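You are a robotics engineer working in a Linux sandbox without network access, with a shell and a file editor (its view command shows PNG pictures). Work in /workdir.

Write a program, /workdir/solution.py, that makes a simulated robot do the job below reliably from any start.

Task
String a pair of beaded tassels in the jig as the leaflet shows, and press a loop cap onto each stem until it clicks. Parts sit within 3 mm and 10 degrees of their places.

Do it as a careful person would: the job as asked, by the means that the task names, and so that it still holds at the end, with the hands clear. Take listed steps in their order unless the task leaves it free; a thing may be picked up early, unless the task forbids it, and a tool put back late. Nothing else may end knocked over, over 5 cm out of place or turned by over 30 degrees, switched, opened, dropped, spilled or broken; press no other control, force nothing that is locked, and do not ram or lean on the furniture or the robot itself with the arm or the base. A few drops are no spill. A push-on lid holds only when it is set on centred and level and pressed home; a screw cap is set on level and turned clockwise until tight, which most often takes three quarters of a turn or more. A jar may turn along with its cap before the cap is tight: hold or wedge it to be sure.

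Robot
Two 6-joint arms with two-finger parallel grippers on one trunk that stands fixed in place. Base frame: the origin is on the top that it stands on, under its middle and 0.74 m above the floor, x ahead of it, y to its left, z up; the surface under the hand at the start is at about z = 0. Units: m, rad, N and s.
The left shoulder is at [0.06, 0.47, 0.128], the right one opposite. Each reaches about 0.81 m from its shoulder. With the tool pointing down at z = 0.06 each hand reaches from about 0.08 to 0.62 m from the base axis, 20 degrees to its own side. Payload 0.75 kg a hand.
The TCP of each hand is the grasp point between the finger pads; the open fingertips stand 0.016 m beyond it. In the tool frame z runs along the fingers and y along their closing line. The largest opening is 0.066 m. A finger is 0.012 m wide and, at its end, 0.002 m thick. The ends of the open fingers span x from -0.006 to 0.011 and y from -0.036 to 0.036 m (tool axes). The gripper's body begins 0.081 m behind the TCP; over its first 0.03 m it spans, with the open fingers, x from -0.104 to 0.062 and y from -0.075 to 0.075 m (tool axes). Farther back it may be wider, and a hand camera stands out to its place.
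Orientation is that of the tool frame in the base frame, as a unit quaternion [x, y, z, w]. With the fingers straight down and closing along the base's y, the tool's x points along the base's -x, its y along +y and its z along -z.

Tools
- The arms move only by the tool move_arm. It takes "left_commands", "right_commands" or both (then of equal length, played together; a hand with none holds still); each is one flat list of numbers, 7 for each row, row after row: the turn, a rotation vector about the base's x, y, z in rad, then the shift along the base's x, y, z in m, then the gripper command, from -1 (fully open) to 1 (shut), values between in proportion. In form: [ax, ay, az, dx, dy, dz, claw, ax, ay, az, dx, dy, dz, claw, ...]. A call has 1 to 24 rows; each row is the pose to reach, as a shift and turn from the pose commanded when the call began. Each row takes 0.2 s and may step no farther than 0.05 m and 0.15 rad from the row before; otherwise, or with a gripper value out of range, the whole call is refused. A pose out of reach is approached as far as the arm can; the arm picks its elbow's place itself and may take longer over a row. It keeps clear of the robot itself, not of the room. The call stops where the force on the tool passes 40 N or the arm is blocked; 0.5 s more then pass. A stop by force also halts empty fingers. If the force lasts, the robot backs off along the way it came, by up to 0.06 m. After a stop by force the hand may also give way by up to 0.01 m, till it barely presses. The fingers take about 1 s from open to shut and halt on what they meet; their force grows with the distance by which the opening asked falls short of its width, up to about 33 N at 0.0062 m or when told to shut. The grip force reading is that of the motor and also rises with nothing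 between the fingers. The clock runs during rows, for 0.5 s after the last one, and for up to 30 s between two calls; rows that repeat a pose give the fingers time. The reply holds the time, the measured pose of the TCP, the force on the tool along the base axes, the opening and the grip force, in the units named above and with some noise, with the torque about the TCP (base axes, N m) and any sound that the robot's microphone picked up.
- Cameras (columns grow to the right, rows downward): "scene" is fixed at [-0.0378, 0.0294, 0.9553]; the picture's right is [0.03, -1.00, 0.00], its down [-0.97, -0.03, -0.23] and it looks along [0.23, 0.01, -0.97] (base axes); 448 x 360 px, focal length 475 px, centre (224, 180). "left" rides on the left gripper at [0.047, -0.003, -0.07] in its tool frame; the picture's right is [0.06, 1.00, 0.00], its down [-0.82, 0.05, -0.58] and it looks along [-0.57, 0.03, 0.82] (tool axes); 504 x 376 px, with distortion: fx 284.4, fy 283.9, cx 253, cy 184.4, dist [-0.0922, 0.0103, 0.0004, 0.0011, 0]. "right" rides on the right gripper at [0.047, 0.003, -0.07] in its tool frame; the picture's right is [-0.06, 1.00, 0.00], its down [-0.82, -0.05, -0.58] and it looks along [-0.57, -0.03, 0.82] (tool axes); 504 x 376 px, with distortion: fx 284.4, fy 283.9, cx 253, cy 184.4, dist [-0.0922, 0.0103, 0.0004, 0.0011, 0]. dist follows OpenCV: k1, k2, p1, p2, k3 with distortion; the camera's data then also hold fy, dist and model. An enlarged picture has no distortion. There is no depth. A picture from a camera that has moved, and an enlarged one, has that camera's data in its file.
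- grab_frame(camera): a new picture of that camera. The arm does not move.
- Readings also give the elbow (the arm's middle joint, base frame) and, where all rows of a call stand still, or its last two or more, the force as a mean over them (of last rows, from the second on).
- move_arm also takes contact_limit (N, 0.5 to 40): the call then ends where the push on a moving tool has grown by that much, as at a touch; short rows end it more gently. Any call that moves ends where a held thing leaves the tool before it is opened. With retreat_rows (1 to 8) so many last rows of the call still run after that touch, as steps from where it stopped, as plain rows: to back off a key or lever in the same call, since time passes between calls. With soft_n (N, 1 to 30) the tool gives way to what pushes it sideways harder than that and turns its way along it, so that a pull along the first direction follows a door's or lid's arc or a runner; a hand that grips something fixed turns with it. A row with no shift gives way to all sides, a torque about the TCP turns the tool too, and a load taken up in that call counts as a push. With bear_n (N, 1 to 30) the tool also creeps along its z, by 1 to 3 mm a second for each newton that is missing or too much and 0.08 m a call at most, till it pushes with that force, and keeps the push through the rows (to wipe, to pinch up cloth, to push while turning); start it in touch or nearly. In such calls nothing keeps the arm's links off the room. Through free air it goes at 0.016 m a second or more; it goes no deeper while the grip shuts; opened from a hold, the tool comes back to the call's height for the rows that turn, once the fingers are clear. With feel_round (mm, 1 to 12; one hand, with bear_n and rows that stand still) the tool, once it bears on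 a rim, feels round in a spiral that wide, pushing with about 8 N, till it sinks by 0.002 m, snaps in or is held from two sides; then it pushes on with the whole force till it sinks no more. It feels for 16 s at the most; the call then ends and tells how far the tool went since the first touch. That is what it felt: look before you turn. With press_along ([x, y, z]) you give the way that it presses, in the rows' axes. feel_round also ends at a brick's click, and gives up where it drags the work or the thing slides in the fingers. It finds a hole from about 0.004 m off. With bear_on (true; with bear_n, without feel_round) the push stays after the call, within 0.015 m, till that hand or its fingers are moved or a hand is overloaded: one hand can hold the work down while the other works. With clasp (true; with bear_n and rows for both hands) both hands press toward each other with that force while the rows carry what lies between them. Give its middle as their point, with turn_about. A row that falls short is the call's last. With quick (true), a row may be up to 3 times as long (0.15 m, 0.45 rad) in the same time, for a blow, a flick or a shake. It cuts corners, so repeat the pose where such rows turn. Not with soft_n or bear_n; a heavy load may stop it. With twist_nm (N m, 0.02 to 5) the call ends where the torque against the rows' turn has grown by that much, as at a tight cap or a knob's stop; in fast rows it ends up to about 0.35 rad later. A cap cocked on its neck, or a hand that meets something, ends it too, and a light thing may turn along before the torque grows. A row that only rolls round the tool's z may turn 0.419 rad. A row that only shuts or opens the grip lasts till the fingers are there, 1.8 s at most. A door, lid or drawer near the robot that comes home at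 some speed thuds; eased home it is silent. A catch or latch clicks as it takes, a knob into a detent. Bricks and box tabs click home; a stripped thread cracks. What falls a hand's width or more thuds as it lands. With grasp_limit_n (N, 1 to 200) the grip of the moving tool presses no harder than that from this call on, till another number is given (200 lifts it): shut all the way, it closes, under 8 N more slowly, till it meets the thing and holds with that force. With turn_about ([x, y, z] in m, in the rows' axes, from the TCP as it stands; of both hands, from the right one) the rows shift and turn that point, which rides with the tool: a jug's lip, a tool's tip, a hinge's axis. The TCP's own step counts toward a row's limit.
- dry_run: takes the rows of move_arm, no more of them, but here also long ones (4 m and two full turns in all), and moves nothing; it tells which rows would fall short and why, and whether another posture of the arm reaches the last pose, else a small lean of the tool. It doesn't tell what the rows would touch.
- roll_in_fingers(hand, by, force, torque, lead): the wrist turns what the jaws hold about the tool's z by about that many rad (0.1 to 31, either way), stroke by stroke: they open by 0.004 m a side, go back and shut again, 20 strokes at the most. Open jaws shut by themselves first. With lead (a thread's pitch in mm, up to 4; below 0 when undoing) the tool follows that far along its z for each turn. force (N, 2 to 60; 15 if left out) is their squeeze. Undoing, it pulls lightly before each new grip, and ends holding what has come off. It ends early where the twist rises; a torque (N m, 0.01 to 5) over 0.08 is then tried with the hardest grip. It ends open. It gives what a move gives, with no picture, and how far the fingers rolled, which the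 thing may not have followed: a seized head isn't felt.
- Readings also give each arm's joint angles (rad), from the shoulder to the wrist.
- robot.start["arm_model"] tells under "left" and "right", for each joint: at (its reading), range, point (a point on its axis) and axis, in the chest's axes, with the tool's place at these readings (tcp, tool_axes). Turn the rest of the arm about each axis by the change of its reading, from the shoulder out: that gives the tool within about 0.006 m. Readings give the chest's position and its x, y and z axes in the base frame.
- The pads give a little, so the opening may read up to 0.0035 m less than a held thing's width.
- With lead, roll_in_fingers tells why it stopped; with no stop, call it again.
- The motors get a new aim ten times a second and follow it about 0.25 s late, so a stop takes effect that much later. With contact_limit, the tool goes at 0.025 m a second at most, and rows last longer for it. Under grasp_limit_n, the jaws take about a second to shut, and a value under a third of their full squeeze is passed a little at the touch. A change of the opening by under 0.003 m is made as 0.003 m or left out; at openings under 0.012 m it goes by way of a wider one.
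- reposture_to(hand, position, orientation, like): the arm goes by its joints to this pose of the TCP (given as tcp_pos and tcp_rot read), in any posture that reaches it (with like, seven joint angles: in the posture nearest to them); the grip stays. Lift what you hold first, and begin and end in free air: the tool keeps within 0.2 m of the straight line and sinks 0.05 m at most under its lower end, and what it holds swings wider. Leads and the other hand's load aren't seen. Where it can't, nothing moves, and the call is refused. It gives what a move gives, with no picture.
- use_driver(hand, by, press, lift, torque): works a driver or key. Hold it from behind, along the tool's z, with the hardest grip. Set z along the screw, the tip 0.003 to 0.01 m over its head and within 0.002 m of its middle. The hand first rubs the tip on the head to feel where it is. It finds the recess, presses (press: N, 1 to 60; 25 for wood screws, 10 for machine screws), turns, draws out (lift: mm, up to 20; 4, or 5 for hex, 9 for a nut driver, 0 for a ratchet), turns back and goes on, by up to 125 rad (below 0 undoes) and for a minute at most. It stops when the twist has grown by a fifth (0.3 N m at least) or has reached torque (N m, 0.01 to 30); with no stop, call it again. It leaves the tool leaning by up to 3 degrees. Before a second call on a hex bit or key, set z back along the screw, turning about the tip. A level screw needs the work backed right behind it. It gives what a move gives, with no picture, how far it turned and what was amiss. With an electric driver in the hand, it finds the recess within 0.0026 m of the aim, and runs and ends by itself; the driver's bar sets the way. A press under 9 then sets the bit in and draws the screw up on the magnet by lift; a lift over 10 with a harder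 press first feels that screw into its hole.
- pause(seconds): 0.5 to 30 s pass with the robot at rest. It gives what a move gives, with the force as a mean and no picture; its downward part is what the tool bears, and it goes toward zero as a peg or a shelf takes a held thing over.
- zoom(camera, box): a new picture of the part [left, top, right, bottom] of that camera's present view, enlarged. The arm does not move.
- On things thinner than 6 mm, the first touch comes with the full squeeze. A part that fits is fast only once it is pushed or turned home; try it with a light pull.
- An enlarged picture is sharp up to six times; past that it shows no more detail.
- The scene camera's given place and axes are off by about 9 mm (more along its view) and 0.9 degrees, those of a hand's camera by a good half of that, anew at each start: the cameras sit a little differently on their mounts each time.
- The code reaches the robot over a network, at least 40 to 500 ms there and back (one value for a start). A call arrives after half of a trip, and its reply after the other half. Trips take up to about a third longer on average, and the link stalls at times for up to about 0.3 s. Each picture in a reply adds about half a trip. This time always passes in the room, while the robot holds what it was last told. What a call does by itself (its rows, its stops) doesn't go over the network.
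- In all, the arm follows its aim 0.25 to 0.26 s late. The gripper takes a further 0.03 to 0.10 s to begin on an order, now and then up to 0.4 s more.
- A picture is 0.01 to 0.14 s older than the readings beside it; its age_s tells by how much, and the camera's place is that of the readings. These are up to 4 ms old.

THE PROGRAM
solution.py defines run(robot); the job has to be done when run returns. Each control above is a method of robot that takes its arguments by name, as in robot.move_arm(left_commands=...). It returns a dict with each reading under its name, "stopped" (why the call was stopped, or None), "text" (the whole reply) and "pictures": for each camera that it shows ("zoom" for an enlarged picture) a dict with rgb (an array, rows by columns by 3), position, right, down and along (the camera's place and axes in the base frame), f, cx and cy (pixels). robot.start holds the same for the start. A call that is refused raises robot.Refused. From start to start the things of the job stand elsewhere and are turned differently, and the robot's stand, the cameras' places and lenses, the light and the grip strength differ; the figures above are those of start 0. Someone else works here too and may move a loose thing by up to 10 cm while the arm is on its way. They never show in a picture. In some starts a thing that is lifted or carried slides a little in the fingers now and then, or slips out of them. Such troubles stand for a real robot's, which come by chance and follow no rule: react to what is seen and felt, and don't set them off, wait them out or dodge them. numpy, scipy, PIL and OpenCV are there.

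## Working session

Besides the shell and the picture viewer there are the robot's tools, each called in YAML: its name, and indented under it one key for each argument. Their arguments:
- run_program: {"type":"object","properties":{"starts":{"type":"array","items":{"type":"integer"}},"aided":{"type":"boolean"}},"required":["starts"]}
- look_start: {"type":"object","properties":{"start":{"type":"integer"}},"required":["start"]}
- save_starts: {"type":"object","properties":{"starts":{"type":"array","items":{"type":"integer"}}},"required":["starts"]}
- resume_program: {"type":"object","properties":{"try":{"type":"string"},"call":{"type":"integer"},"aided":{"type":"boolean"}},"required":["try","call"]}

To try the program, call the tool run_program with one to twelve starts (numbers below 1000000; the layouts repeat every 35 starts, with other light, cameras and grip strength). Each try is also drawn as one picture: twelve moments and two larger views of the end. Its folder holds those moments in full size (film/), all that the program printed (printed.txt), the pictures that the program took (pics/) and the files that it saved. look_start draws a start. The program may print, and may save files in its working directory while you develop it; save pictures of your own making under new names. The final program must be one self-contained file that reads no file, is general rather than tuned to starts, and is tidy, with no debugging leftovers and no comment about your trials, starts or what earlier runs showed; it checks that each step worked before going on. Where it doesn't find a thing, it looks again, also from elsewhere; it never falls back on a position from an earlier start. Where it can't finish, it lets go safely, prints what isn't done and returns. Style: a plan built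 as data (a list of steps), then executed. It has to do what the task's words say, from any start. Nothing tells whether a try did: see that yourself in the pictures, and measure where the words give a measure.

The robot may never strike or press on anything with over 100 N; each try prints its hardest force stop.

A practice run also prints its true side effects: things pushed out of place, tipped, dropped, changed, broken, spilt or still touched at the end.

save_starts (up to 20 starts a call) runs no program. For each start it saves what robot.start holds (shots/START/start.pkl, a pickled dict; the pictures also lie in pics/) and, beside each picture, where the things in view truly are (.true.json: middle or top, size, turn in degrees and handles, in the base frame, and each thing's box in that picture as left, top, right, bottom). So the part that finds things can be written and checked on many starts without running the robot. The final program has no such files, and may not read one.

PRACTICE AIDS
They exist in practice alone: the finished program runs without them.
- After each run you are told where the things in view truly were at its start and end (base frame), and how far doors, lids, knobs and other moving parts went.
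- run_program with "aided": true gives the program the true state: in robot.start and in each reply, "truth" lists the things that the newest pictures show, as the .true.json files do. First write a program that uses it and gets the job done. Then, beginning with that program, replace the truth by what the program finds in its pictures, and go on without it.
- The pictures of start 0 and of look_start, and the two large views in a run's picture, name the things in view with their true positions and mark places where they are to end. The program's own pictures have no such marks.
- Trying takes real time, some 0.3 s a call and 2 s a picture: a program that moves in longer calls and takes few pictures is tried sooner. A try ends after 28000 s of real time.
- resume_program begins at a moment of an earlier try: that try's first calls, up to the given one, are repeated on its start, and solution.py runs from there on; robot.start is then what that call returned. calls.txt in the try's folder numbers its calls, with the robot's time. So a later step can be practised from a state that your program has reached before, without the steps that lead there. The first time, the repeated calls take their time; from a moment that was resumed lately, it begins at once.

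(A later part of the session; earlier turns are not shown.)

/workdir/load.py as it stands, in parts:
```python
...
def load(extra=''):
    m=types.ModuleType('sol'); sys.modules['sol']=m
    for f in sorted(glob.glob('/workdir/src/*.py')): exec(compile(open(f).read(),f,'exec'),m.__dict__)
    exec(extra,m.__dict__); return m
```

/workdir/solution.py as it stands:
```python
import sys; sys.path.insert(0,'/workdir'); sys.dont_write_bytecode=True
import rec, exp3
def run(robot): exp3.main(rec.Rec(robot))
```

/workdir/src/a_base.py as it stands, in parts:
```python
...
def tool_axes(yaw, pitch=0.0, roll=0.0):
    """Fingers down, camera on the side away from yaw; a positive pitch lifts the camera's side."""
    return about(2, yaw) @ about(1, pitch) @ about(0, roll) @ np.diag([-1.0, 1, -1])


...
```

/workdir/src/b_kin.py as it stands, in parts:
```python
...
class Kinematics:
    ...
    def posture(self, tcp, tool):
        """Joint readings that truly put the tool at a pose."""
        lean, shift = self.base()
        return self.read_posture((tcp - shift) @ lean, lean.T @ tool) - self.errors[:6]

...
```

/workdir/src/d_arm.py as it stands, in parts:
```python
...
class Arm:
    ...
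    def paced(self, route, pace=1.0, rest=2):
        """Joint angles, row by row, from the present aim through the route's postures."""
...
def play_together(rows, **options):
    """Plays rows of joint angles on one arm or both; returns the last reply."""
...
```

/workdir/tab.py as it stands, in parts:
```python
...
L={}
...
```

```bash
cd /workdir; cat src/c_cal.py src/c_fit.py
```

```text
# ---------------------------------------------------------------- calibration

def picture_features(view):
    grey = cv2.cvtColor(view.rgb, cv2.COLOR_RGB2GRAY)
    sift = cv2.SIFT_create(700, contrastThreshold=0.015, enable_precise_upscale=True)
    keys, codes = sift.detectAndCompute(grey, view.free(5 * MM))
    if len(keys) < 2:
        return np.zeros((0, 2)), np.zeros((0, 128), np.float32)
    return np.array([key.pt for key in keys]), np.sqrt(codes / codes.sum(1, keepdims=True))


def matched_features(views):
    """Rows of: first view, its feature, second view, its feature. Also each view's features."""
    features = [picture_features(view) for view in views]
    matches = []
    for i, j in itertools.combinations(range(len(views)), 2):
        likeness = features[i][1] @ features[j][1].T
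        if min(likeness.shape) < 2:
            continue
        best, top = likeness.argmax(1), np.partition(likeness, -2, axis=1)
        mutual = likeness.argmax(0)[best] == np.arange(len(best))
        matches += [(i, k, j, best[k])
                    for k in np.flatnonzero(mutual & (1 - top[:, -1] < 0.6 * (1 - top[:, -2])))]
    return np.array(matches), [spots for spots, _ in features]


def feature_tracks(matches, spots):
    """Joins matches into tracks; gives the track, the view and the pixel of each sighting."""
    group = {}
    for i, a, j, b in matches:
        joined = group.get((i, a), {(i, a)}) | group.get((j, b), {(j, b)})
        if len({view for view, _ in joined}) == len(joined):
            group.update(dict.fromkeys(joined, joined))
    tracks = {id(members): members for members in group.values()}.values()
    rows = np.array([(n, i, *spots[i][k]) for n, track in enumerate(tracks) for i, k in track])
    return rows[:, 0].astype(int), rows[:, 1].astype(int), rows[:, 2:]


def sum_by(index, values, count):
    total = np.zeros((count,) + values.shape[1:])
    np.add.at(total, index, values)
    return total


def find_fingertips(views):
    """Rows of a view, a fingertip in the tool's axes and its pixel, from views of one camera."""
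    grey = np.percentile([view.rgb.mean(2) for view in views], 85, axis=0).astype(np.float32)
    view, found = views[0], []
    for side in (-1, 1):
        tip = finger_points(FINGER[0], side, view.opening)
        left, top = np.round(view.pixels(view.tcp + view.tool @ tip)).astype(int) - 45
        around = grey[top:top + 90, left:left + 90]
        rows, columns = np.nonzero(around < np.percentile(around, [2, 90]).mean())
        corner = np.argmin(rows + 0.6 * side * columns)
        guess = np.float32([[[left + columns[corner], top + rows[corner]]]])
        found.append((view, tip, cv2.cornerSubPix(grey, guess, (7, 7), (-1, -1), (3, 30, 0.01))[0, 0]))
    return found


def adjust(arms, views, track, seen_in, pixel, tolerance, fingertips):
    """One step of bundle adjustment over the errors of both arms.

    Returns the points and the misfit of each sighting in pixels, both before the step."""
    count, size = track.max() + 1, len(ERROR_SPREAD)
    members = [np.flatnonzero(seen_in == i) for i in range(len(views))]
    rays, origins = np.zeros((len(track), 3)), np.zeros((len(track), 3))
    for view, rows in zip(views, members):
        rays[rows], origins[rows] = view.rays(pixel[rows]), view.position
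    off = np.eye(3) - rays[:, :, None] * rays[:, None, :]
    points = np.linalg.solve(sum_by(track, off, count) + 1e-9 * np.eye(3),
                             sum_by(track, off @ origins[..., None], count))[..., 0]
    misfit, by_point = np.zeros((len(track), 2)), np.zeros((len(track), 2, 3))
    by_error = np.zeros((len(track), 2, 2 * size))
    for view, rows in zip(views, members):
        seen = points[track[rows]]
        ahead = (view.depth(seen) > 0.1) & (view.depth(seen) < 1.0)
        misfit[rows] = np.where(ahead[:, None], view.pixels(seen) - pixel[rows], 1e3)
        by_point[rows] = view.shift_rates(seen) * ahead[:, None, None]
        twists = view.kinematics.camera_twists(view.q)
        motion = np.cross(twists[:, :3], (seen - view.position)[:, None]) + twists[:, 3:]
        first = arms.index(view.kinematics) * size
        by_error[rows, :, first:first + size] = -by_point[rows] @ motion.transpose(0, 2, 1)
    worst = np.zeros(count)
    np.maximum.at(worst, track, norm(misfit))
    weight = (1 / (1 + (worst[track] / tolerance) ** 2) / max(0.5, tolerance / 2))[:, None, None]
    by_point, by_error = by_point * weight, by_error * weight
    weighted, transposed = misfit[..., None] * weight, by_point.transpose(0, 2, 1)
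    loose = np.linalg.inv(sum_by(track, transposed @ by_point, count) + np.eye(3))
    by_error -= by_point @ (loose @ sum_by(track, transposed @ by_error, count))[track]
    rows, values = [by_error.reshape(-1, 2 * size)], [weighted.ravel()]
    for n, arm in enumerate(arms):
        block = np.eye(2 * size)[n * size:(n + 1) * size]
        rows.append(block / ERROR_SPREAD[:, None])
        values.append(arm.errors / ERROR_SPREAD)
    for view, in_tool, found in fingertips:
        tip = (view.tcp + view.tool @ in_tool)[None]
        twists = view.kinematics.camera_twists(view.q)[12:18]
        motion = np.cross(twists[:, :3], tip - view.position) + twists[:, 3:]
        first = arms.index(view.kinematics) * size + 12
        rows.append(np.zeros((2, 2 * size)))
        rows[-1][:, first:first + 6] = -3 * view.shift_rates(tip)[0] @ motion.T
        values.append(3 * (view.pixels(tip)[0] - found))
    rows, values = np.vstack(rows), np.concatenate(values)
    step = np.linalg.solve(rows.T @ rows, -rows.T @ values)
    for n, arm in enumerate(arms):
        arm.errors += step[n * size:(n + 1) * size]
    for view in views:
        view.place()
    return points, norm(misfit)


def calibrate(arms, views):
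    """Finds the errors of the arms' readings from features that several views share.

    Returns the features' places and how many sightings of each arm agree with the result."""
    fingertips = [tip for arm in arms for tip in find_fingertips([v for v in views if v.kinematics is arm])]
    matches, spots = matched_features(views)
    track, seen_in = np.repeat(np.arange(len(matches)), 2), matches[:, [0, 2]].ravel()
    pixel = np.array([spots[i][k] for i, k in matches.reshape(-1, 2)])
    for tolerance in (20, 12, 8, 5, 3, 2, 1.5, 1):
        _, misfit = adjust(arms, views, track, seen_in, pixel, tolerance, fingertips)
    track, seen_in, pixel = feature_tracks(matches[misfit.reshape(-1, 2).max(1) < 1.5], spots)
    for tolerance in (2, 1, 0.8, 0.8, 0.8):
        points, misfit = adjust(arms, views, track, seen_in, pixel, tolerance, fingertips)
    good = misfit < 1
    agreeing = [sum(good[seen_in == i].sum() for i, view in enumerate(views) if view.kinematics is arm)
                for arm in arms]
    return points[np.bincount(track, good) >= 3], agreeing


# ---------------------------------------------------------------- fitting shapes to pictures

Pose = namedtuple("Pose", "position axes")
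Fit = namedtuple("Fit", "position axes score doubt")


def circle(radius, z=0.0, lean=0.0, least=-2.0, count=16, x=0.0):
    """A rim, in mm, that shows where the camera's direction meets its leaning normal by least."""
    out = heading(np.arange(count) * 2 * np.pi / count)
    return np.c_[(out * radius + [x, 0, z]) * MM, np.cross(UP, out),
                 UP * np.cos(lean * DEG) + out * np.sin(lean * DEG), np.full(count, least), np.zeros(count)]


def upturned(edges):
    return edges * ([1, -1, -1] * 3 + [1, 1])


def revolved(profile):
    """Points of a convex body turned from a profile of radii and heights in mm."""
    return np.vstack([circle(radius, z, count=36)[:, :3] for radius, z in profile])


def arc(radius, height, first, last, middle=0.0):
    angles = np.linspace(first, last, 2 + int((last - first) / 11)) * DEG
    return list(zip(radius * np.cos(angles), middle + height * np.sin(angles)))


class Shape:
    """Convex bodies, which show by their outlines, and edges.

    An edge's row holds a point, the tangent, a normal, how much that must face the camera,
    and the radius of the wire whose side it is."""

    def __init__(self, bodies, edges=(), spacing=1.2 * MM):
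        self.bodies, self.edges, self.spacing = bodies, np.vstack([np.zeros((0, 11)), *edges]), spacing
        self.points = np.vstack([*bodies, self.edges[:, :3]])
        self.extent = norm(self.points).max()

    def outline(self, pose, view):
        """Points on the edges that a view shows, and their normals in its picture."""
        edges = self.edges
        points = pose.position + edges[:, :3] @ pose.axes.T
        rays, tangents = unit(view.position - points), edges[:, 3:6] @ pose.axes.T
        points = points + unit(np.cross(tangents, rays)) * edges[:, 10:]
        shown = np.sum(rays * (edges[:, 6:9] @ pose.axes.T), 1) > edges[:, 9]
        points, tangents = [points[shown]], [tangents[shown]]
        for body in self.bodies:
            body = pose.position + body @ pose.axes.T
            hull = cv2.convexHull(view.pixels(body).astype(np.float32), returnPoints=False)[:, 0]
            loop = body[np.r_[hull, hull[0]]]
            steps = np.diff(loop, axis=0)
            way = np.r_[0, np.cumsum(norm(np.cross(steps, unit(loop[1:] - view.position))))]
            marks = np.arange(self.spacing / 2, way[-1], self.spacing)
            points.append(np.stack([np.interp(marks, way, column) for column in loop.T], 1))
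            tangents.append(steps[np.searchsorted(way, marks) - 1])
        points, tangents = np.vstack(points), np.vstack(tangents)
        flat = np.einsum("nij,nj->ni", view.shift_rates(points), tangents)
        return points, unit(flat[:, ::-1] * [1, -1])


def patch(view, point, radius, held=False):
    """The surroundings of a point as a view of their own, with a field of their edges.

    The field holds the cosine and sine of twice each edge's direction, times its strength."""
    own, along = copy.copy(view), unit(point - view.position)
    distance, right = norm(point - view.position), unit(np.cross(view.axes[:, 1], along))
    sharpness = view.f / view.depth(point)
    own.scale = min(1.6 * sharpness, 6 / MM, 200 / radius)
    size = 2 * int(radius * own.scale) + 1
    own.axes, own.f = np.c_[right, np.cross(along, right), along], own.scale * distance
    own.centre, own.point = np.full(2, size // 2, float), point
    warp = view.lens() @ view.axes.T @ own.axes @ np.linalg.inv(own.lens())
    flags = cv2.INTER_CUBIC | cv2.WARP_INVERSE_MAP
    smooth = cv2.GaussianBlur(view.rgb, (0, 0), max(0.3, 0.4 * sharpness / own.scale))
    own.rgb = cv2.warpPerspective(smooth, warp, (size, size), flags=flags, borderMode=cv2.BORDER_REPLICATE)
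    free = np.ones(view.rgb.shape[:2], np.uint8) if held else view.free(0.7 * MM)
    own.open = cv2.warpPerspective(free, warp, (size, size), flags=cv2.WARP_INVERSE_MAP)
    channels = np.float32([[0.33, 0.34, 0.33], [1, -1, 0], [0.5, 0.5, -1]])
    tones = cv2.GaussianBlur(cv2.transform(np.log(own.rgb + np.float32(25)), channels), (0, 0), 1.0)
    dx, dy = (cv2.Sobel(tones, cv2.CV_32F, *order, scale=1 / 8) for order in ((1, 0), (0, 1)))
    twice = np.dstack([(dx * dx - dy * dy).sum(2), 2 * (dx * dy).sum(2)])
    strength, angle = np.sqrt(norm(twice)), np.arctan2(twice[..., 1], twice[..., 0]) / 2
    here = np.indices((size, size))[::-1].transpose(1, 2, 0)
    step = np.dstack([np.cos(angle), np.sin(angle)])
    crest = (strength >= sample(strength, here + step)) & (strength >= sample(strength, here - step))
    weight = crest * own.open * strength ** 2 / (strength ** 2 + 0.014 ** 2) * np.abs(step).max(2)
    own.field = (unit(twice) * weight[..., None]).astype(np.float32)
    return own


def nearest_edges(view, pixels, normals, width):
    """For each pixel: how far along its normal a like edge lies, and how surely there is one."""
    offsets = np.linspace(-2.5, 2.5, 2 * int(2.5 * width + 2) + 1) * width
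    found = sample(view.field, pixels[:, None] + offsets[:, None] * normals[:, None])
    twice = np.c_[normals[:, 0] ** 2 - normals[:, 1] ** 2, 2 * normals[:, 0] * normals[:, 1]]
    likeness = np.maximum(np.einsum("nki,ni->nk", found, twice), 0) ** 3 / (np.sum(found ** 2, -1) + 1e-6)
    likeness *= np.exp(-0.5 * (offsets / width) ** 2) * (offsets[1] - offsets[0])
    total = likeness.sum(1)
    return likeness @ offsets / (total + 1e-6), np.minimum(total, 1)


def fit(shape, guess, patches, widths=(1.2, 0.8, 0.6, 0.4, 0.3, 0.25, 0.25), leeway=(4 * MM, 20 * DEG)):
    """Draws a shape onto the edges in the patches, looking for them within each width (mm) in turn.

    leeway tells how far the guess may be off, in shift and in turn, as one number or three."""
    position, axes = guess[:2]
    spread = np.r_[np.broadcast_to(leeway[0], 3), np.broadcast_to(leeway[1], 3), [0.3 * MM] * 2 * len(patches)]
    slips = np.zeros((len(patches), 2))
    for width in widths:
        strayed = np.r_[position - guess.position, turn_of(axes @ guess.axes.T), slips.ravel()]
        rows, values, found, sought = [np.diag(1 / spread)], [-strayed / spread], 0, 1e-6
        for n, view in enumerate(patches):
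            points, normals = shape.outline(Pose(position, axes), view)
            pixels = view.pixels(points) + slips[n] * view.scale
            reach = max(width * MM * view.scale, 1.0)
            offsets, surety = nearest_edges(view, pixels, normals, reach)
            rates = np.einsum("ni,nij->nj", normals, view.shift_rates(points))
            row = np.zeros((len(points), len(spread)))
            row[:, :6] = np.c_[rates, np.cross(points - position, rates)]
            row[:, 6 + 2 * n:8 + 2 * n] = normals * view.scale
            weight = np.sqrt(surety) / reach
            rows.append(row * weight[:, None])
            values.append(1.2 * offsets * weight)
            found += surety.sum()
            sought += np.maximum(sample(view.open, pixels[None]), 0.3).sum()
        rows = np.vstack(rows)
        doubt = np.linalg.inv(rows.T @ rows)
        step = doubt @ (rows.T @ np.concatenate(values))
        position, axes, slips = position + step[:3], turn(step[3:6]) @ axes, slips + step[6:].reshape(-1, 2)
    return Fit(position, axes, found / sought, np.sqrt(np.diag(doubt)[:6]))


def search(shape, patches, orientations, leeway, keep=5):
    """The likeliest poses, among the orientations, near the point that the patches surround."""
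    centre = patches[0].point
    shifts = grid(*[np.linspace(-reach, reach, 1 + 2 * min(8, int(reach / (0.7 * MM)))) for reach in leeway])
    scores = np.zeros((len(orientations), len(shifts)))
    for view in patches:
        shrink = min(1.0, 2 / MM / view.scale, 50 / (shape.extent * view.scale))
        field = cv2.resize(cv2.GaussianBlur(view.field, (0, 0), 1.2 / shrink), None, fx=shrink, fy=shrink)
        half = int(1.3 * shape.extent * view.scale * shrink) + 2
        field = cv2.copyMakeBorder(field, half, half, half, half, cv2.BORDER_CONSTANT)
        places = ((view.pixels(centre + shifts) + 0.5) * shrink - 0.5)[None]
        for row, axes in zip(scores, orientations):
            points, normals = shape.outline(Pose(centre, axes), view)
            spots = np.clip(np.round((view.pixels(points) - view.pixels(centre)) * shrink), -half, half)
            template = np.zeros((2 * half + 1, 2 * half + 1, 2), np.float32)
            np.add.at(template, tuple((half + spots.astype(int)).T[::-1]),
                      np.c_[normals[:, 0] ** 2 - normals[:, 1] ** 2, 2 * normals[:, 0] * normals[:, 1]])
            row += sample(cv2.matchTemplate(field, template, cv2.TM_CCORR), places)[0] / shrink / len(points)
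    return [Pose(centre + shifts[scores[i].argmax()], orientations[i]) for i in np.argsort(-scores.max(1))[:keep]]


def best_fit(shape, guesses, patches, **options):
    return max((fit(shape, guess, patches, **options) for guess in guesses), key=lambda found: found.score)


def directions(count, lowest=-1.0):
    """Orientations whose z axes spread evenly from straight up down to a height of lowest."""
    z = np.linspace(1, lowest, count)
    return swing(UP, heading(np.arange(count) * 2.39996) * np.sqrt(1 - z ** 2)[:, None] + UP * z[:, None])
```

```bash
cd /workdir; cat src/c_things.py src/c_u_scene.py
```

```text
# ---------------------------------------------------------------- the things

def bore(z, depth=1.2):
    """The rims of the countersunk hole in a top face."""
    return [circle(3.1, z, 0, 0.15), circle(1.9, z - depth, -15, 0.6)]


def bead(profile, edges):
    """A shape with two like ends, from its upper half."""
    return Shape([revolved(profile + [(r, -z) for r, z in profile])], edges + [upturned(e) for e in edges])


def wire(edges, thickness):
    """Both sides of a wire that runs along some edges."""
    return [edges + np.eye(11)[10] * side * thickness / 2 * MM for side in (-1, 1)]


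def standing(ring, z):
    """A flat ring set up in the plane of x and z, without the part that is sunk in its holder."""
    ring = ring[:, [0, 2, 1, 3, 5, 4, 6, 8, 7, 9, 10]]
    return ring[ring[:, 2] > 0.8 * ring[:, 2].min()] + np.eye(11)[2] * z * MM


def block(size, edges=()):
    """A box with its origin in the middle of its top."""
    corners = np.array([(1, 1, 0), (-1, 1, 0), (-1, -1, 0), (1, -1, 0)]) * size / 2
    rim = [[*(a + (b - a) * share), *unit(b - a), *UP, 0, 0]
           for a, b in zip(corners, np.roll(corners, 1, 0)) for share in np.linspace(0.05, 0.95, 25)]
    return Shape([np.vstack([corners, corners - UP * size[2]])], [np.array(rim), *edges], 8 * MM)


BOARD_SIZE, PIN_PITCH, PIN_TOP = np.array([164, 164, 8]) * MM, 56 * MM, 15 * MM
JIG_SIZE, SOCKET_OFFSET = np.array([170, 70, 40]) * MM, 50 * MM
LEAFLET_SIZE = np.array([0.3, 0.42, 0.31])
TASSEL_LENGTH, TASSEL_HEAD = 164 * MM, 62 * MM

BOARD = block(BOARD_SIZE)
JIG = block(JIG_SIZE, [circle(radius, 1.5, 0, 0, 24, x) for radius in (14.4, 17.2) for x in (-50, 50)])
TASSEL = Shape([revolved([(13, 8), (11.5, 41)]), revolved([(8.8, 48), (11.3, 55.4), (10, 62.2)]),
                revolved([(1.2, 74), (1.2, 163.2), (0.6, 164)])], [circle(10, 62.2, 20, 0)], 2 * MM)
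BELL = Shape([revolved(arc(12.8, 16.4, 0, 76, -7.6))], bore(8, 1.5) + [upturned(circle(12.8, 7.6, 0, 0))])
BALL = bead(arc(13, 12.2, 0, 70), bore(11.3))
SPACER = bead([(9.6, 0), (8.9, 3.9), (3.1, 4.6)], bore(4.6) + [circle(8.9, 3.9, 50, -0.3, 32)])
DRUM = bead([(10.2, 6), (7, 11)], bore(11) + [circle(7, 11, 25, -0.1, 24), *wire(circle(10, 6, 80, 0.1, 24), 1)])
PEARL = bead(arc(8.5, 8.5, 0, 55.5), bore(7) + [circle(4.8, 7, 15, 0.1)])
CAP = Shape([revolved([(6.1, -7), (6.4, -6.5), (6.4, 3.8), (4, 7)])],
            [circle(4, 7, 20, 0.1), upturned(circle(6.2, 7, 0, 0))])
LOOPED_CAP = Shape(CAP.bodies, [CAP.edges, *wire(standing(circle(4.1, count=24), 11.4), 1.8)])

# width: across the jaws; foot: how far the lower face lies under the origin; two_ended: either end may lead.
Kind = namedtuple("Kind", "name colour shape width foot two_ended")
KINDS = {kind.name: kind for kind in [
    Kind("tassel", "pink", TASSEL, 2.5 * MM, 0, False),
    Kind("bell cap", "brass", BELL, 25 * MM, 8 * MM, False),
    Kind("silk ball", "pink", BALL, 26 * MM, 11.5 * MM, True),
    Kind("stone spacer", "plain", SPACER, 18 * MM, 4.5 * MM, True),
    Kind("drum bead", "green", DRUM, 20 * MM, 11 * MM, True),
    Kind("pearl", "plain", PEARL, 17 * MM, 7 * MM, True),
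    Kind("loop cap", "brass", CAP, 13 * MM, 7 * MM, False),
    Kind("spare bead", "other", BALL, 26 * MM, 11.5 * MM, True),
]}


def tints(rgb):
    """Lightness, red over green and green over blue, as logarithms."""
    r, g, b = np.moveaxis(np.log(rgb + np.float32(4)), -1, 0)
    return np.stack([(r + g + b) / 3 - np.log(124), r - g, g - b], -1)


def colour_masks(tint):
    red, yellow = tint[..., 1], tint[..., 2]
    masks = {"pink": (red > 0.5) & (yellow < -0.1), "green": (red < -0.25) & (yellow > 0),
             "brass": (np.abs(red - 0.2) < 0.25) & (yellow > 0.5), "plain": np.hypot(red, yellow) < 0.14}
    masks["other"] = (np.hypot(red, yellow) > 0.55) & ~np.any(list(masks.values()), 0)
    return masks


# ---------------------------------------------------------------- the table from above

class Overview:
    """What several views agree on at one height, as a picture from above with the table made grey."""

    def __init__(self, views, z, pitch):
        self.z, self.pitch, self.corner = z, pitch, np.array([-0.08, -0.56])
        self.size = int(0.66 / pitch), int(1.12 / pitch)
        self.ground = self.points(np.indices(self.size).transpose(1, 2, 0))
        layers = np.full((len(views), *self.size, 3), 255, np.uint8)
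        for layer, view in zip(layers, views):
            pixels = view.pixels(self.ground)
            shown = (sample(view.free(3 * MM), pixels) > 0) & (norm(self.ground - view.position) < 0.48)
            colours = sample(view.rgb, pixels)[shown].astype(np.float32)
            if len(colours) > 100:
                layer[shown] = np.minimum(colours * 120 / table_colour(colours[::7]), 254)
        count = (layers[..., 0] < 255).sum(0)
        layers.sort(axis=0)
        middle = np.take_along_axis(layers, (count // 2)[None, ..., None] % len(views), 0)[0]
        self.seen = count > 0
        self.rgb = np.where(self.seen[..., None], middle, 120).astype(np.uint8)
        self.tint = tints(self.rgb)

    def points(self, cells):
        flat = self.corner + np.asarray(cells) * self.pitch
        return np.concatenate([flat, np.full_like(flat[..., :1], self.z)], -1)

    def at(self, image, points):
        cells = np.round((points[..., :2] - self.corner) / self.pitch).astype(int)
        return image[tuple(np.moveaxis(np.clip(cells, 0, np.subtract(self.size, 1)), -1, 0))]

    def disc(self, radius):
        return cv2.getStructuringElement(cv2.MORPH_ELLIPSE, (2 * round(radius / self.pitch) + 1,) * 2)

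    def peaks(self, image, least, apart):
        """Cells of the highest points, best first."""
        top, cells = (image >= cv2.dilate(image, self.disc(apart))) & (image > least), []
        for cell in np.argwhere(top)[np.argsort(-image[top])]:
            if all(norm(cell - other) * self.pitch > apart for other in cells):
                cells.append(cell)
        return cells

    def wooden_blocks(self, size, dark):
        """Rough poses of light or dark wooden rectangles, best first."""
        red, yellow = self.tint[..., 1], self.tint[..., 2]
        wood = ((red > 0.1) & (red < 0.5) & (yellow > 0.05) & (yellow < 0.5)).astype(np.float32)
        wood *= np.where((red > yellow) == dark, 1, 0.4).astype(np.float32)
        half = int(0.75 * size[0] / self.pitch)
        around = np.pad(np.indices((2 * half + 1,) * 2).transpose(1, 2, 0) - half, [(0, 0), (0, 0), (0, 1)])
        angles, scores = np.arange(0, 180, 4) * DEG, []
        for angle in angles:
            beyond = (np.abs(around @ about(2, angle) * self.pitch) - size / 2)[..., :2].max(2)
            inside, border = beyond < 0, (beyond >= 0) & (beyond < 12 * MM)
            scores.append(cv2.filter2D(wood, -1, np.float32(inside / inside.sum() - 0.7 * border / border.sum())))
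        best = np.argmax(scores, 0)
        return [Pose(self.points(cell) * [1, 1, 0] + UP * size[2], about(2, angles[best[tuple(cell)]]))
                for cell in self.peaks(np.max(scores, 0), 0.2, 0.05)]

    def spots(self):
        """How much each cell's surroundings change in every direction, as round a small thing."""
        smooth = cv2.GaussianBlur(self.tint, (0, 0), 1.5 * MM / self.pitch)
        dx, dy = (cv2.Sobel(smooth, -1, *order, scale=MM / self.pitch / 8) for order in ((1, 0), (0, 1)))
        xx, yy, xy = (cv2.GaussianBlur((a * b).sum(2), (0, 0), 7 * MM / self.pitch)
                      for a, b in ((dx, dx), (dy, dy), (dx, dy)))
        return np.sqrt(np.maximum((xx + yy) / 2 - np.hypot((xx - yy) / 2, xy), 0))


def table_colour(colours):
    tint = norm(tints(colours)[:, 1:])
    return np.median(colours[tint <= np.percentile(tint, 40)], axis=0) + 1


def best_views(views, points, count):
    """The views that show the most of some points, the nearest first."""
    shares = [view.shows(points).mean() for view in views]
    ranked = sorted(zip(shares, views), key=lambda pair: norm(points.mean(0) - pair[1].position) - pair[0])
    return [view for share, view in ranked[:count] if share > 0.4]


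def fit_block(shape, rough, views):
    near = best_views(views, rough.position + shape.edges[::5, :3] @ rough.axes.T, 6)
    if not near:
        return Fit(*rough, 0, np.ones(6))
    patches = [patch(view, rough.position, 1.3 * shape.extent) for view in near]
    guesses = search(shape, patches, about(2, np.arange(-6, 7, 2) * DEG) @ rough.axes, [0.014, 0.014, 0.012], 2)
    return best_fit(shape, guesses, patches, widths=(3, 2, 2, 1.5, 1, 1, 0.7, 0.5), leeway=(5 * MM, 3 * DEG))


def find_jig(views):
    fits = [fit_block(JIG, rough, views) for rough in Overview(views, JIG_SIZE[2], 3 * MM).wooden_blocks(JIG_SIZE, True)[:4]]
    fits = [found for found in fits if found.score > 0.3]
    if not fits:
        raise Trouble("the jig is not to be seen")
    return max(fits, key=lambda found: found.score)


def level(arms, views):
    """Turns and shifts each arm's frame till the table is at z = 0 and both agree on the jig."""
    boards = Overview(views, BOARD_SIZE[2], 3 * MM).wooden_blocks(BOARD_SIZE, False)[:2]
    jig, motions = find_jig(views), []
    for arm in arms:
        own = [view for view in views if view.kinematics is arm]
        board = min(boards, key=lambda pose: norm(pose.position - arm.shoulder), default=None)
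        rows, values = [np.diag(np.repeat([1 / 0.02, 1 / 0.01], 3))], [np.zeros(6)]
        for shape, rough, top, weights in ((BOARD, board, BOARD_SIZE[2], UP), (JIG, jig, JIG_SIZE[2], np.ones(3))):
            found = rough and fit_block(shape, Pose(*rough[:2]), own)
            for corner in shape.bodies[0][:4] if found and found.score > 0.3 else ():
                seen, wanted = found.position + found.axes @ corner, rough.position + rough.axes @ corner
                rows.append(np.c_[np.cross(np.eye(3), seen).T, np.eye(3)] * weights[:, None] / MM)
                values.append((np.r_[wanted[:2], top] - seen) * weights / MM)
        motion = np.linalg.lstsq(np.vstack(rows), np.concatenate(values), rcond=None)[0]
        arm.carry(turn(motion[:3]), motion[3:])
        motions.append(motion)
    for view in views:
        view.place()
    return np.mean(motions, 0)


Box = namedtuple("Box", "position axes half")


def box_distance(box, points):
    beyond = np.abs((points - box.position) @ box.axes) - box.half
    return norm(np.maximum(beyond, 0)) + np.minimum(beyond.max(-1), 0)


def solid(pose, size):
    return Box(pose.position - UP * size[2], pose.axes, size * [0.5, 0.5, 2])


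def find_leaflet(features, overview):
    """The space of the leaflet and its stand: its plane from its features, its ends from its white foot."""
    points = features[features[:, 2] > 0.035]
    if len(points) < 12:
        raise Trouble("the leaflet is not to be seen")
    trios = points[np.random.default_rng(0).integers(len(points), size=(3000, 3))]
    normals = unit(np.cross(trios[:, 1] - trios[:, 0], trios[:, 2] - trios[:, 0]))
    on = np.abs(np.einsum("nki,ni->nk", points - trios[:, :1], normals)) < 4 * MM
    points = points[on[np.argmax(on.sum(1) * (np.abs(np.abs(normals[:, 2]) - 0.5) < 0.2))]]
    normal = np.linalg.svd(points - points.mean(0))[2][2]
    normal *= np.sign(normal[2])
    along = unit(np.cross(UP, normal))
    axes = np.c_[normal, along, np.cross(normal, along)]
    foot = points.mean(0) - axes[:, 2] * points[:, 2].mean() / axes[2, 2]
    foot = foot + np.arange(-0.5, 0.5, 2 * MM)[:, None] * along
    light = overview.at(overview.tint[..., 0], foot[:, None] + np.arange(-16, 22, 2)[:, None] * MM * normal)
    white = np.clip(light[:, :10].max(1) - np.median(light[:, 12:], 1), 0, 0.3)
    middle = foot[ndimage.uniform_filter1d(white, round(LEAFLET_SIZE[1] / (2 * MM))).argmax()]
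    return Box(middle + axes @ (LEAFLET_SIZE * [-0.5, 0, 0.5]), axes, LEAFLET_SIZE / 2 + 8 * MM * Y)


def find_clutter(overview, blocks):
    """Distance from each cell to large things that are neither table nor one of the blocks."""
    odd = (norm(overview.tint[..., 1:]) > 0.3) | (overview.tint[..., 0] < -0.6)
    for box in blocks:
        odd &= box_distance(box, overview.ground * [1, 1, 0]) > 12 * MM
    odd = cv2.morphologyEx(odd.astype(np.uint8), cv2.MORPH_CLOSE, overview.disc(3 * MM))
    odd = cv2.morphologyEx(odd, cv2.MORPH_OPEN, overview.disc(19 * MM))
    return cv2.distanceTransform(1 - odd, cv2.DIST_L2, 5) * overview.pitch


class Part:
    """A loose part and what is known of its pose."""

    def __init__(self, kind, pose):
        self.kind, self.pose, self.misses = kind, pose, 0

    def columns(self):
        """Upright cylinders (x, y, radius, top) that hold it."""
        shape = LOOPED_CAP if self.kind.shape is CAP else self.kind.shape
        points, (x, y, z) = shape.points @ self.pose.axes.T, self.pose.position
        if shape is TASSEL:
            return [(x, y, 14 * MM, z + TASSEL_HEAD), (x, y, 4 * MM, z + TASSEL_LENGTH)]
        return [(x, y, norm(points[:, :2]).max(), z + points[:, 2].max())]


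def fit_kind(kind, views, point, leeway, count):
    """A kind's best pose near a point, among so many directions of its axis."""
    patches = [patch(view, point, kind.shape.extent + max(leeway) + 4 * MM) for view in views]
    guesses = search(kind.shape, patches, directions(count, 0 if kind.two_ended else -1), leeway, 3 + count // 60)
    return best_fit(kind.shape, guesses, patches)


def fit_tassel(views, foot, leeway=6 * MM):
    """An upright tassel whose foot is near a point."""
    patches = [patch(view, foot + UP * TASSEL_LENGTH / 2, 0.11) for view in views]
    widths = (4, 3, 2, 1.5, 1, 0.7, 0.5, 0.4)
    return fit(TASSEL, Pose(foot, np.eye(3)), patches, widths, ([leeway, leeway, MM], 2 * DEG))


def identify(colour, views, point):
    """The part of a colour that the views show near a point, if any."""
    near = best_views(views, point + 12 * MM * heading(np.arange(6)), 4)
    fits = [(fit_kind(kind, near, point, [7 * MM, 7 * MM, 9 * MM], 40), kind)
            for kind in KINDS.values() if near and kind.colour == colour and kind.shape is not TASSEL]
    return fits
```

```bash
cd /workdir; cat src/d_arm.py; cat exp3.py; cat load.py rec.py mk.sh sv.py t_scene.py t_det.py viz.py; grep -n "def settle" -A45 old/d_arm.py
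```

```text
# ---------------------------------------------------------------- arm control

WIDEST = 66 * MM
FRICTION_BAND = np.array([0.012, 0.026, 0.026, 0.03, 0.018, 0.022])


class Arm:
    """Moves one arm by its joints and takes its camera's pictures."""

    def __init__(self, robot, hand):
        self.robot, self.hand = robot, hand
        self.side = 1 if hand == "left" else -1
        self.kinematics = Kinematics(robot.start, hand)
        self.picture_size = np.array(robot.start["pictures"][hand]["rgb"].shape[1::-1])
        self.read(robot.start)
        self.aim, self.jaws = self.q.copy(), WIDEST

    def read(self, reply):
        tool = Rotation.from_quat(reply[f"{self.hand}_tcp_rot"]).as_matrix()
        self.q = self.kinematics.read_posture(np.array(reply[f"{self.hand}_tcp_pos"]), tool)
        self.opening = reply[f"{self.hand}_opening"]
        self.force = np.array(reply[f"{self.hand}_contact_force"])

    def pose(self):
        return Pose(*self.kinematics.chain(self.q)[:2])

    def paced(self, route, pace=1.0, rest=2):
        """Joint angles, row by row, from the present aim through the route's postures."""
        posts = np.array([self.aim, *route])
        cost = [0.0]
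        for a, b in zip(posts, posts[1:]):
            tcp, tool = self.kinematics.read_chain(np.linspace(a, b, 7))[:2]
            shift, twist = norm(np.diff(tcp, axis=0)), norm(turn_of(tool[1:] @ tool[:-1].transpose(0, 2, 1)))
            cost.append(cost[-1] + 1e-6 + max(shift.max() / 0.0076, twist.max() / 0.023, np.abs(b - a).max() / 0.22))
        count = int(np.ceil(cost[-1] / pace + 0.6))
        marks = cost[-1] * np.minimum(np.arange(1, count + 1 + rest) / (count - 0.6), 1)
        return list(np.array([np.interp(marks, cost, joint) for joint in posts.T]).T)

    def commands(self, rows):
        start, chain = self.kinematics.read_chain(self.aim), self.kinematics.read_chain(np.array(rows))
        claw = np.full(len(rows), np.clip(1 - 2 * self.jaws / WIDEST, -1, 1))
        return np.c_[turn_of(chain.tool @ start.tool.T), chain.tcp - start.tcp, claw].ravel().tolist()

    def play(self, rows, **options):
        return play_together({self: rows}, **options)

    def move(self, route, pace=1.0, **options):
        return self.play(self.paced(route, pace), **options)

    def set_jaws(self, width, **options):
        self.jaws = width
        return self.play([self.aim], **options)

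    def look(self, box=None):
        if box is None:
            picture = self.robot.grab_frame(camera=self.hand)["pictures"][self.hand]
        else:
            box = np.reshape(box, (2, 2))
            span = np.minimum(box[1] - box[0], self.picture_size)
            corner = np.clip(box[0], 0, self.picture_size - span)
            box = [int(v) for v in (*corner, *(corner + span))]
            picture = self.robot.zoom(camera=self.hand, box=box)["pictures"]["zoom"]
        return View(picture, self.kinematics, self.opening)


def play_together(rows, **options):
    """Plays rows of joint angles on one arm or both; returns the last reply."""
    count = max(map(len, rows.values()))
    rows = {arm: list(own) + [own[-1]] * (count - len(own)) for arm, own in rows.items()}
    for first in range(0, count, 24):
        batch = {arm: own[first:first + 24] for arm, own in rows.items()}
        lists = {f"{arm.hand}_commands": arm.commands(own) for arm, own in batch.items()}
        reply = next(iter(rows)).robot.move_arm(**lists, **options)
        for arm, own in batch.items():
            arm.read(reply)
            arm.aim = arm.q.copy() if reply["stopped"] else np.array(own[-1])
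        if reply["stopped"]:
            break
    return reply
from load import load
S=load(); from sol import *
SURVEY=[(0.23,0.14,0.24,70,35,5),(0.22,0.36,0.24,60,35,-25),(0.14,0.22,0.24,20,30,0),(0.14,0.16,0.22,-20,-15,-10),(0.33,0.18,0.24,-40,-5,-5),(0.22,0.25,0.22,-50,-35,0),(0.19,0.36,0.24,-60,5,0),(0.31,0.35,0.24,-80,25,10),(0.33,0.22,0.24,-100,30,20),(0.25,0.38,0.24,-130,35,0),(0.23,0.15,0.24,-170,35,10),(0.24,0.24,0.24,-190,30,0)]
def goto(A,ps):
    x,y,z,yaw,pitch,roll=ps
    play_together({a:a.paced([a.kinematics.posture(np.array([x,y*a.side,z]),tool_axes(yaw*DEG*a.side,pitch*DEG,roll*DEG*a.side))]) for a in A})
def main(robot):
    A=[Arm(robot,h) for h in HANDS]
    goto(A,(0.25,0.22,0.26,0,0,0))
    for ps in SURVEY:
        goto(A,ps); [a.look() for a in A]
import glob,sys,types
def load(extra=''):
    m=types.ModuleType('sol'); sys.modules['sol']=m
    for f in sorted(glob.glob('/workdir/src/*.py')): exec(compile(open(f).read(),f,'exec'),m.__dict__)
    exec(extra,m.__dict__); return m
"""development only: records calls for replay"""
import pickle,cv2,numpy as np,time
def pack(r):
    r=dict(r)
    if 'pictures' in r: r['pictures']={k:{**v,'rgb':cv2.imencode('.png',v['rgb'],[cv2.IMWRITE_PNG_COMPRESSION,1])[1]} for k,v in r['pictures'].items()}
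    return r
def unpack(r):
    r=dict(r)
    if 'pictures' in r: r['pictures']={k:{**v,'rgb':cv2.imdecode(v['rgb'],1)} for k,v in r['pictures'].items()}
    return r
class Rec:
    def __init__(s,robot):
        s._r=robot; s.start=robot.start; s.Refused=robot.Refused; s.f=open('log.pkl','wb'); s.n=0; s.clock=0; s.truth={}; s.put(('start',{},pack(robot.start)))
    def put(s,x): pickle.dump(x,s.f); s.f.flush()
    def __getattr__(s,name):
        def call(**kw):
            try: r=getattr(s._r,name)(**kw)
            except s.Refused as e:
                s.put((name,kw,{'refused':str(e)})); raise
            s.n+=1; s.clock=r.get('clock',s.clock); s.last=r; s.put((name,kw,pack(r))); return r
        return call
def read(run):
    out=[]; f=open(run+'/log.pkl','rb')
    while True:
        try: out.append(pickle.load(f))
        except Exception: return out
class End(BaseException): pass
class Replay:
    class Refused(Exception): pass
    def __init__(s,run): s.L=read(run); s.start=unpack(s.L[0][2]); s.i=0; s.n=0; s.clock=0
    def __getattr__(s,name):
        def call(**kw):
            s.i+=1
            if s.i>=len(s.L) or s.L[s.i][0]!=name: raise End(f'replay ends at {s.i}: {name}')
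            r=s.L[s.i][2]
            if 'refused' in r: raise s.Refused(r['refused'])
            s.n+=1; s.clock=r.get('clock',s.clock); s.last=r; return unpack(r)
        return call
cat > /workdir/solution.py <<F
import sys; sys.path.insert(0,'/workdir'); sys.dont_write_bytecode=True
import rec, $1
def run(robot): $1.main(rec.Rec(robot))
F
"""dev: survey views of a logged run"""
from load import load
S=load(); from sol import *
import rec,pickle,os
np.set_printoptions(precision=2,suppress=True,linewidth=200)
def survey_views(run,n=24):
    L=rec.read('runs/'+run); start=rec.unpack(L[0][2]); K={h:Kinematics(start,h) for h in HANDS}; views=[]; last=start; truth={}
    for name,kw,r in L:
        for t in r.get('truth',[]): truth.setdefault((t['name'],tuple(t['centre'])),t)
        if 'left_opening' in r: last=r
        if name=='grab_frame' and len(views)<n:
            h=kw['camera']; views.append(View(rec.unpack(r)['pictures'][h],K[h],last[h+'_opening']))
    return K,views,list(truth.values())
from sv import *
from mont import mont
import time
RUNS=['009_start1','009_start15','008_start22','008_start3','010_start5','010_start7','010_start11','010_start12']
ims=[]
for run in RUNS:
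    K,views,T=survey_views(run); A=list(K.values()); P,ag=calibrate(A,views); t0=time.time()
    m=level(A,views); P=P@turn(m[:3]).T+m[3:]; t1=time.time()
    jig=find_jig(views); bs=[fit_block(BOARD,b,views) for b in Overview(views,.008,3*MM).wooden_blocks(BOARD_SIZE,False)[:2]]
    lf=find_leaflet(P); tj=[t for t in T if 'jig' in t['name']][0]
    print(run,m*1e3,'jig',(jig.position-tj['centre'])*1e3,round(jig.score,2),np.array([[b.position[2]*1e3,b.score] for b in bs]).ravel(),lf.half[1].round(2),lf.axes[:,0],round(t1-t0,1))
    pickle.dump((K,views,T,P,jig,bs,lf),open(f'tmp/{run}.pkl','wb'))
    o=Overview(views,.012,1.5*MM); s=o.spots(); im=np.ascontiguousarray(o.rgb[...,::-1])
    im[(np.abs(box_distance(lf,o.ground))<.001)]=(0,0,255)
    for c in o.peaks(s,.005,.012):
        cv2.circle(im,(int(c[1]),int(c[0])),9,(0,0,255) if s[tuple(c)]>.012 else (0,255,255),1)
    ims.append(im[::-1,::-1])
mont(ims[2:],'tmp/m.png',2,1.1)
from sv import *
from viz import NAMES
import time,sys
RUNS=['009_start1','009_start15','008_start22','008_start3','010_start5','010_start7','010_start11','010_start12']
for run in RUNS[int(sys.argv[1])::2]:
    K,views,T,P,jig,bs,lf=pickle.load(open(f'tmp/{run}.pkl','rb')); t0=time.time()
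    o=Overview(views,.014,1.5*MM); lf=find_leaflet(P,o); blocks=[solid(jig,JIG_SIZE),lf]
    cl=find_clutter(o,blocks+[solid(b,BOARD_SIZE) for b in bs])
    free=(cl>6*MM)&np.all([box_distance(b,o.ground)>3*MM for b in blocks],0)&(o.ground[...,0]>-.02)
    off=jig.position-[t for t in T if 'jig' in t['name']][0]['centre']; off[2]=0
    sp=o.spots(); M=colour_masks(o.tint); used=set()
    for col,m in M.items():
        like=cv2.GaussianBlur(np.float32(m),(0,0),3)
        if col=='plain': like=np.minimum(like,.7)*sp*25
        for c in o.peaks(like*free,.2,.014):
            p=o.points(c); d=[norm((p-off-t['centre'])[:2]) for t in T]; k=np.argmin(d); t=T[k]; ok=d[k]<.012
            F=identify(col,views,p); f,kind=max(F,key=lambda x:x[0].score) if F else (None,None)
            if ok: used.add(k)
            if f is None: continue
            e=(f.position-off-t['centre'])*1e3
            good=ok and kind.name.split()[-1] in t['name'] and norm(e)<3.5 or (ok and 'loop' in t['name'] and kind.name=='loop cap' and norm(e)<7) or (ok and col=='other')
            if not good or f.score<.3: print(run[4:],col,round(like[tuple(c)],2),t['name'] if ok else p[:2],[round(float(x[0].score),2) for x in F],e.round(0) if ok else '',o.at(cv2.blur(o.tint,(5,5)),f.position))
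    print('missed',[T[k]['name'] for k in range(len(T)) if k not in used and T[k]['name'] in NAMES],round(time.time()-t0))
import cv2,numpy as np
def draw(shape,pose,p,size=300,extra=None):
    im=np.ascontiguousarray(p.rgb[...,::-1]); k=size/im.shape[0]; im=cv2.resize(im,(size,size),interpolation=cv2.INTER_CUBIC)
    if extra=='field':
        e=cv2.resize(np.sqrt((p.field**2).sum(2)),(size,size))[...,None]; im=(im*(1-.7*e)+.7*e*np.array([255,255,0])).astype(np.uint8)
    pts,_=shape.outline(pose,p)
    for u in (p.pixels(pts)+.5)*k-.5: cv2.circle(im,(int(u[0]*16),int(u[1]*16)),12,(0,0,255),-1,cv2.LINE_AA,4)
    return im
NAMES={'brass bell cap':'bell cap','pink silk ball':'silk ball','blue silk ball':'silk ball','stone spacer':'spacer','green drum bead':'drum bead','red drum bead':'drum bead','pearl bead':'pearl','brass loop cap':'loop cap'}
62:    def settle(self, goal, onward, tolerance=0.5 * MM, tries=4):
63-        """Comes to rest at goal, every joint arriving in the sense in which it is to go on."""
64-        back = np.where(onward >= 0, 1, -1) * FRICTION_BAND
65-        target = self.kinematics.true_chain(goal)[0]
66-        for _ in range(tries):
67-            aim = self.aim + goal - self.q
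68-            self.play(self.paced([aim - back]) + [aim - back * share for share in (1, 0.6, 0.25, 0)])
69-            if norm(self.pose()[0] - target) < tolerance:
70-                break
71-
72-    def look(self, box=None):
73-        if box is None:
74-            picture = self.robot.grab_frame(camera=self.hand)["pictures"][self.hand]
75-        else:
76-            box = np.reshape(box, (2, 2))
77-            span = np.minimum(box[1] - box[0], self.picture_size)
78-            corner = np.clip(box[0], 0, self.picture_size - span)
79-            box = [int(v) for v in (*corner, *(corner + span))]
80-            picture = self.robot.zoom(camera=self.hand, box=box)["pictures"]["zoom"]
81-        return View(picture, self.kinematics, self.q, self.opening)
82-
83-
84-def play_together(rows, **options):
85-    """Plays rows of joint angles on one arm or both; returns the last reply."""
86-    count = max(map(len, rows.values()))
87-    rows = {arm: list(own) + [own[-1]] * (count - len(own)) for arm, own in rows.items()}
88-    for first in range(0, count, 24):
89-        batch = {arm: own[first:first + 24] for arm, own in rows.items()}
90-        lists = {f"{arm.hand}_commands": arm.commands(own) for arm, own in batch.items()}
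91-        reply = next(iter(rows)).robot.move_arm(**lists, **options)
92-        for arm, own in batch.items():
93-            arm.read(reply)
94-            arm.aim = arm.q.copy() if reply["stopped"] else np.array(own[-1])
95-        if reply["stopped"]:
96-            break
97-    return reply
```

View /workdir/start0/pics/000_scene.png

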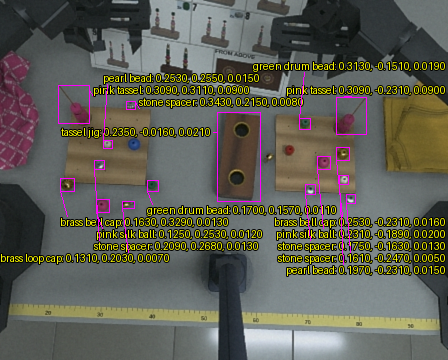

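```bash
cd /workdir; cat tab.py; ls runs runs/010_start5 runs/010_start5/pics | head -80; python3 -c "
from tab import L
import json
for t in L[0]: print(json.dumps(t))
" | tail -30; cat mont.py
```

```text
import json,glob,collections,numpy as np
allp=collections.defaultdict(list)
L={}
for i in range(35):
    seen={}
    for c in ('scene','left','right'):
        for x in json.load(open(f'shots/{i}/pics/000_{c}.true.json'))['things']:
            seen[(x['name'],tuple(x['centre']))]=x
    L[i]=list(seen.values())
    for x in L[i]: allp[x['name']].append((i,x))
if __name__=='__main__':
  for n,v in allp.items():
    c=np.array([x['centre'] for i,x in v])
    print(n,len(v),v[0][1]['size'],'x',c[:,0].min(),c[:,0].max(),'y',c[:,1].min(),c[:,1].max(), 'absy min',abs(c[:,1]).min())
    print('   ',sorted(collections.Counter((x['tilt'],x['centre'][2]) for i,x in v).items()))
  print([(i,len(L[i])) for i in L])
  for i in L:
    j=[x for x in L[i] if x['name']=='tassel jig'][0]
    print(i,j['centre'][:2],j['yaw'],[(x['centre'][:2],x['tilt']) for x in L[i] if x['name']=='pink tassel'])
runs:
002_start1
004_start8
005_start0
006_start0
006_start8
007_start2
008_start1
008_start15
008_start22
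008_start3
009_start1
009_start15
010_start10
010_start11
010_start12
010_start4
010_start5
010_start6
010_start7
010_start9

runs/010_start5:
calls.txt
film
film.png
log.pkl
pics
printed.txt
solution.py

runs/010_start5/pics:
000_left.json
000_left.png
000_right.json
000_right.png
000_scene.json
000_scene.png
004_left.json
004_left.png
005_right.json
005_right.png
007_left.json
007_left.png
008_right.json
008_right.png
011_left.json
011_left.png
012_right.json
012_right.png
014_left.json
014_left.png
015_right.json
015_right.png
018_left.json
018_left.png
019_right.json
019_right.png
021_left.json
021_left.png
022_right.json
022_right.png
025_left.json
025_left.png
026_right.json
026_right.png
028_left.json
028_left.png
029_right.json
029_right.png
032_left.json
032_left.png
033_right.json
033_right.png
035_left.json
035_left.png
036_right.json
036_right.png
039_left.json
039_left.png
{"name": "tassel jig", "centre": [0.235, -0.016, 0.021], "size": [0.17, 0.07, 0.042], "yaw": -4.0, "tilt": 0, "foot_top_z": [0.0, 0.042], "box": [312, -24, 418, 50]}
{"name": "pink tassel", "centre": [0.309, 0.311, 0.09], "size": [0.026, 0.026, 0.164], "yaw": 90.0, "tilt": 0, "foot_top_z": [0.008, 0.172]}
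{"name": "brass bell cap", "centre": [0.163, 0.329, 0.013], "size": [0.025, 0.025, 0.016], "yaw": 24.0, "tilt": 32, "foot_top_z": [-0.002, 0.028]}
{"name": "pink silk ball", "centre": [0.125, 0.253, 0.012], "size": [0.026, 0.026, 0.023], "yaw": -116.0, "tilt": 180, "foot_top_z": [0.0, 0.023]}
{"name": "stone spacer", "centre": [0.209, 0.268, 0.013], "size": [0.018, 0.018, 0.009], "yaw": -146.0, "tilt": 0, "foot_top_z": [0.008, 0.017]}
{"name": "green drum bead", "centre": [0.17, 0.157, 0.011], "size": [0.02, 0.02, 0.022], "yaw": 159.0, "tilt": 0, "foot_top_z": [0.0, 0.022]}
{"name": "stone spacer", "centre": [0.343, 0.215, 0.008], "size": [0.018, 0.018, 0.009], "yaw": -29.0, "tilt": 35, "foot_top_z": [-0.002, 0.019]}
{"name": "pearl bead", "centre": [0.253, 0.255, 0.015], "size": [0.017, 0.017, 0.014], "yaw": 90.0, "tilt": 0, "foot_top_z": [0.008, 0.022]}
{"name": "pink tassel", "centre": [0.309, -0.231, 0.09], "size": [0.026, 0.026, 0.164], "yaw": 90.0, "tilt": 0, "foot_top_z": [0.008, 0.172], "box": [12, 39, 146, 98]}
{"name": "brass bell cap", "centre": [0.253, -0.231, 0.016], "size": [0.025, 0.025, 0.016], "yaw": 90.0, "tilt": 0, "foot_top_z": [0.008, 0.024], "box": [99, -21, 133, 7]}
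{"name": "pink silk ball", "centre": [0.231, -0.189, 0.02], "size": [0.026, 0.026, 0.023], "yaw": 3.0, "tilt": 0, "foot_top_z": [0.008, 0.031]}
{"name": "stone spacer", "centre": [0.175, -0.163, 0.013], "size": [0.018, 0.018, 0.009], "yaw": -82.0, "tilt": 0, "foot_top_z": [0.008, 0.017]}
{"name": "green drum bead", "centre": [0.313, -0.151, 0.019], "size": [0.02, 0.02, 0.022], "yaw": 27.0, "tilt": 0, "foot_top_z": [0.008, 0.03], "box": [202, 36, 226, 62]}
{"name": "stone spacer", "centre": [0.161, -0.247, 0.005], "size": [0.018, 0.018, 0.009], "yaw": 127.0, "tilt": 0, "foot_top_z": [0.0, 0.009]}
{"name": "pearl bead", "centre": [0.197, -0.231, 0.015], "size": [0.017, 0.017, 0.014], "yaw": 90.0, "tilt": 0, "foot_top_z": [0.008, 0.022]}
{"name": "brass loop cap", "centre": [0.131, 0.203, 0.007], "size": [0.013, 0.013, 0.024], "yaw": 16.0, "tilt": 90, "foot_top_z": [-0.002, 0.015]}
import sys, cv2, numpy as np
def mont(files, out, cols=4, scale=1.0, labels=None):
    ims=[cv2.imread(f) if isinstance(f,str) else f for f in files]
    h=max(i.shape[0] for i in ims); w=max(i.shape[1] for i in ims)
    rows=(len(ims)+cols-1)//cols
    M=np.zeros((rows*h,cols*w,3),np.uint8)
    for k,i in enumerate(ims):
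        r,c=divmod(k,cols); M[r*h:r*h+i.shape[0],c*w:c*w+i.shape[1]]=i
        if labels: cv2.putText(M,str(labels[k]),(c*w+4,r*h+18),0,0.55,(0,255,255),1,cv2.LINE_AA)
    if scale!=1: M=cv2.resize(M,None,fx=scale,fy=scale,interpolation=cv2.INTER_AREA if scale<1 else cv2.INTER_CUBIC)
    cv2.imwrite(out,M)
if __name__=='__main__':
    mont(sys.argv[4:],sys.argv[1],int(sys.argv[2]),float(sys.argv[3]),[f.split('/')[-1][:-4] for f in sys.argv[4:]])
```

```bash
cd /workdir; cat > exp4.py <<'E'
from load import load
S=load(); from sol import *
import pickle
def main(robot):
    A=[Arm(robot,h) for h in HANDS]; out=[]
    def go(ps):
        x,y,z,yaw,pitch,roll=ps
        play_together({a:a.paced([a.kinematics.posture(np.array([x,y*a.side,z]),tool_axes(yaw*DEG*a.side,pitch*DEG,roll*DEG*a.side))]) for a in A})
    for ps in [(0.27,0.16,0.25,-40,20,0),(0.2,0.3,0.24,20,-10,0)]:
        go(ps); base=[a.aim.copy() for a in A]
        sg=np.array([1,1,-1,1,1,-1])
        for d in list(range(0,37,4))+list(range(32,-37,-4))+list(range(-32,9,4))+[40,0,-40,0,40,20,-40,-20]:
            play_together({a:[b+sg*d*1e-3]*2 for a,b in zip(A,base)})
            out.append([d]+[ (a.q-b)*sg*1e3 for a,b in zip(A,base)])
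    pickle.dump(out,open('fr.pkl','wb'))
E
sh mk.sh exp4
```

```text
(no output)
```

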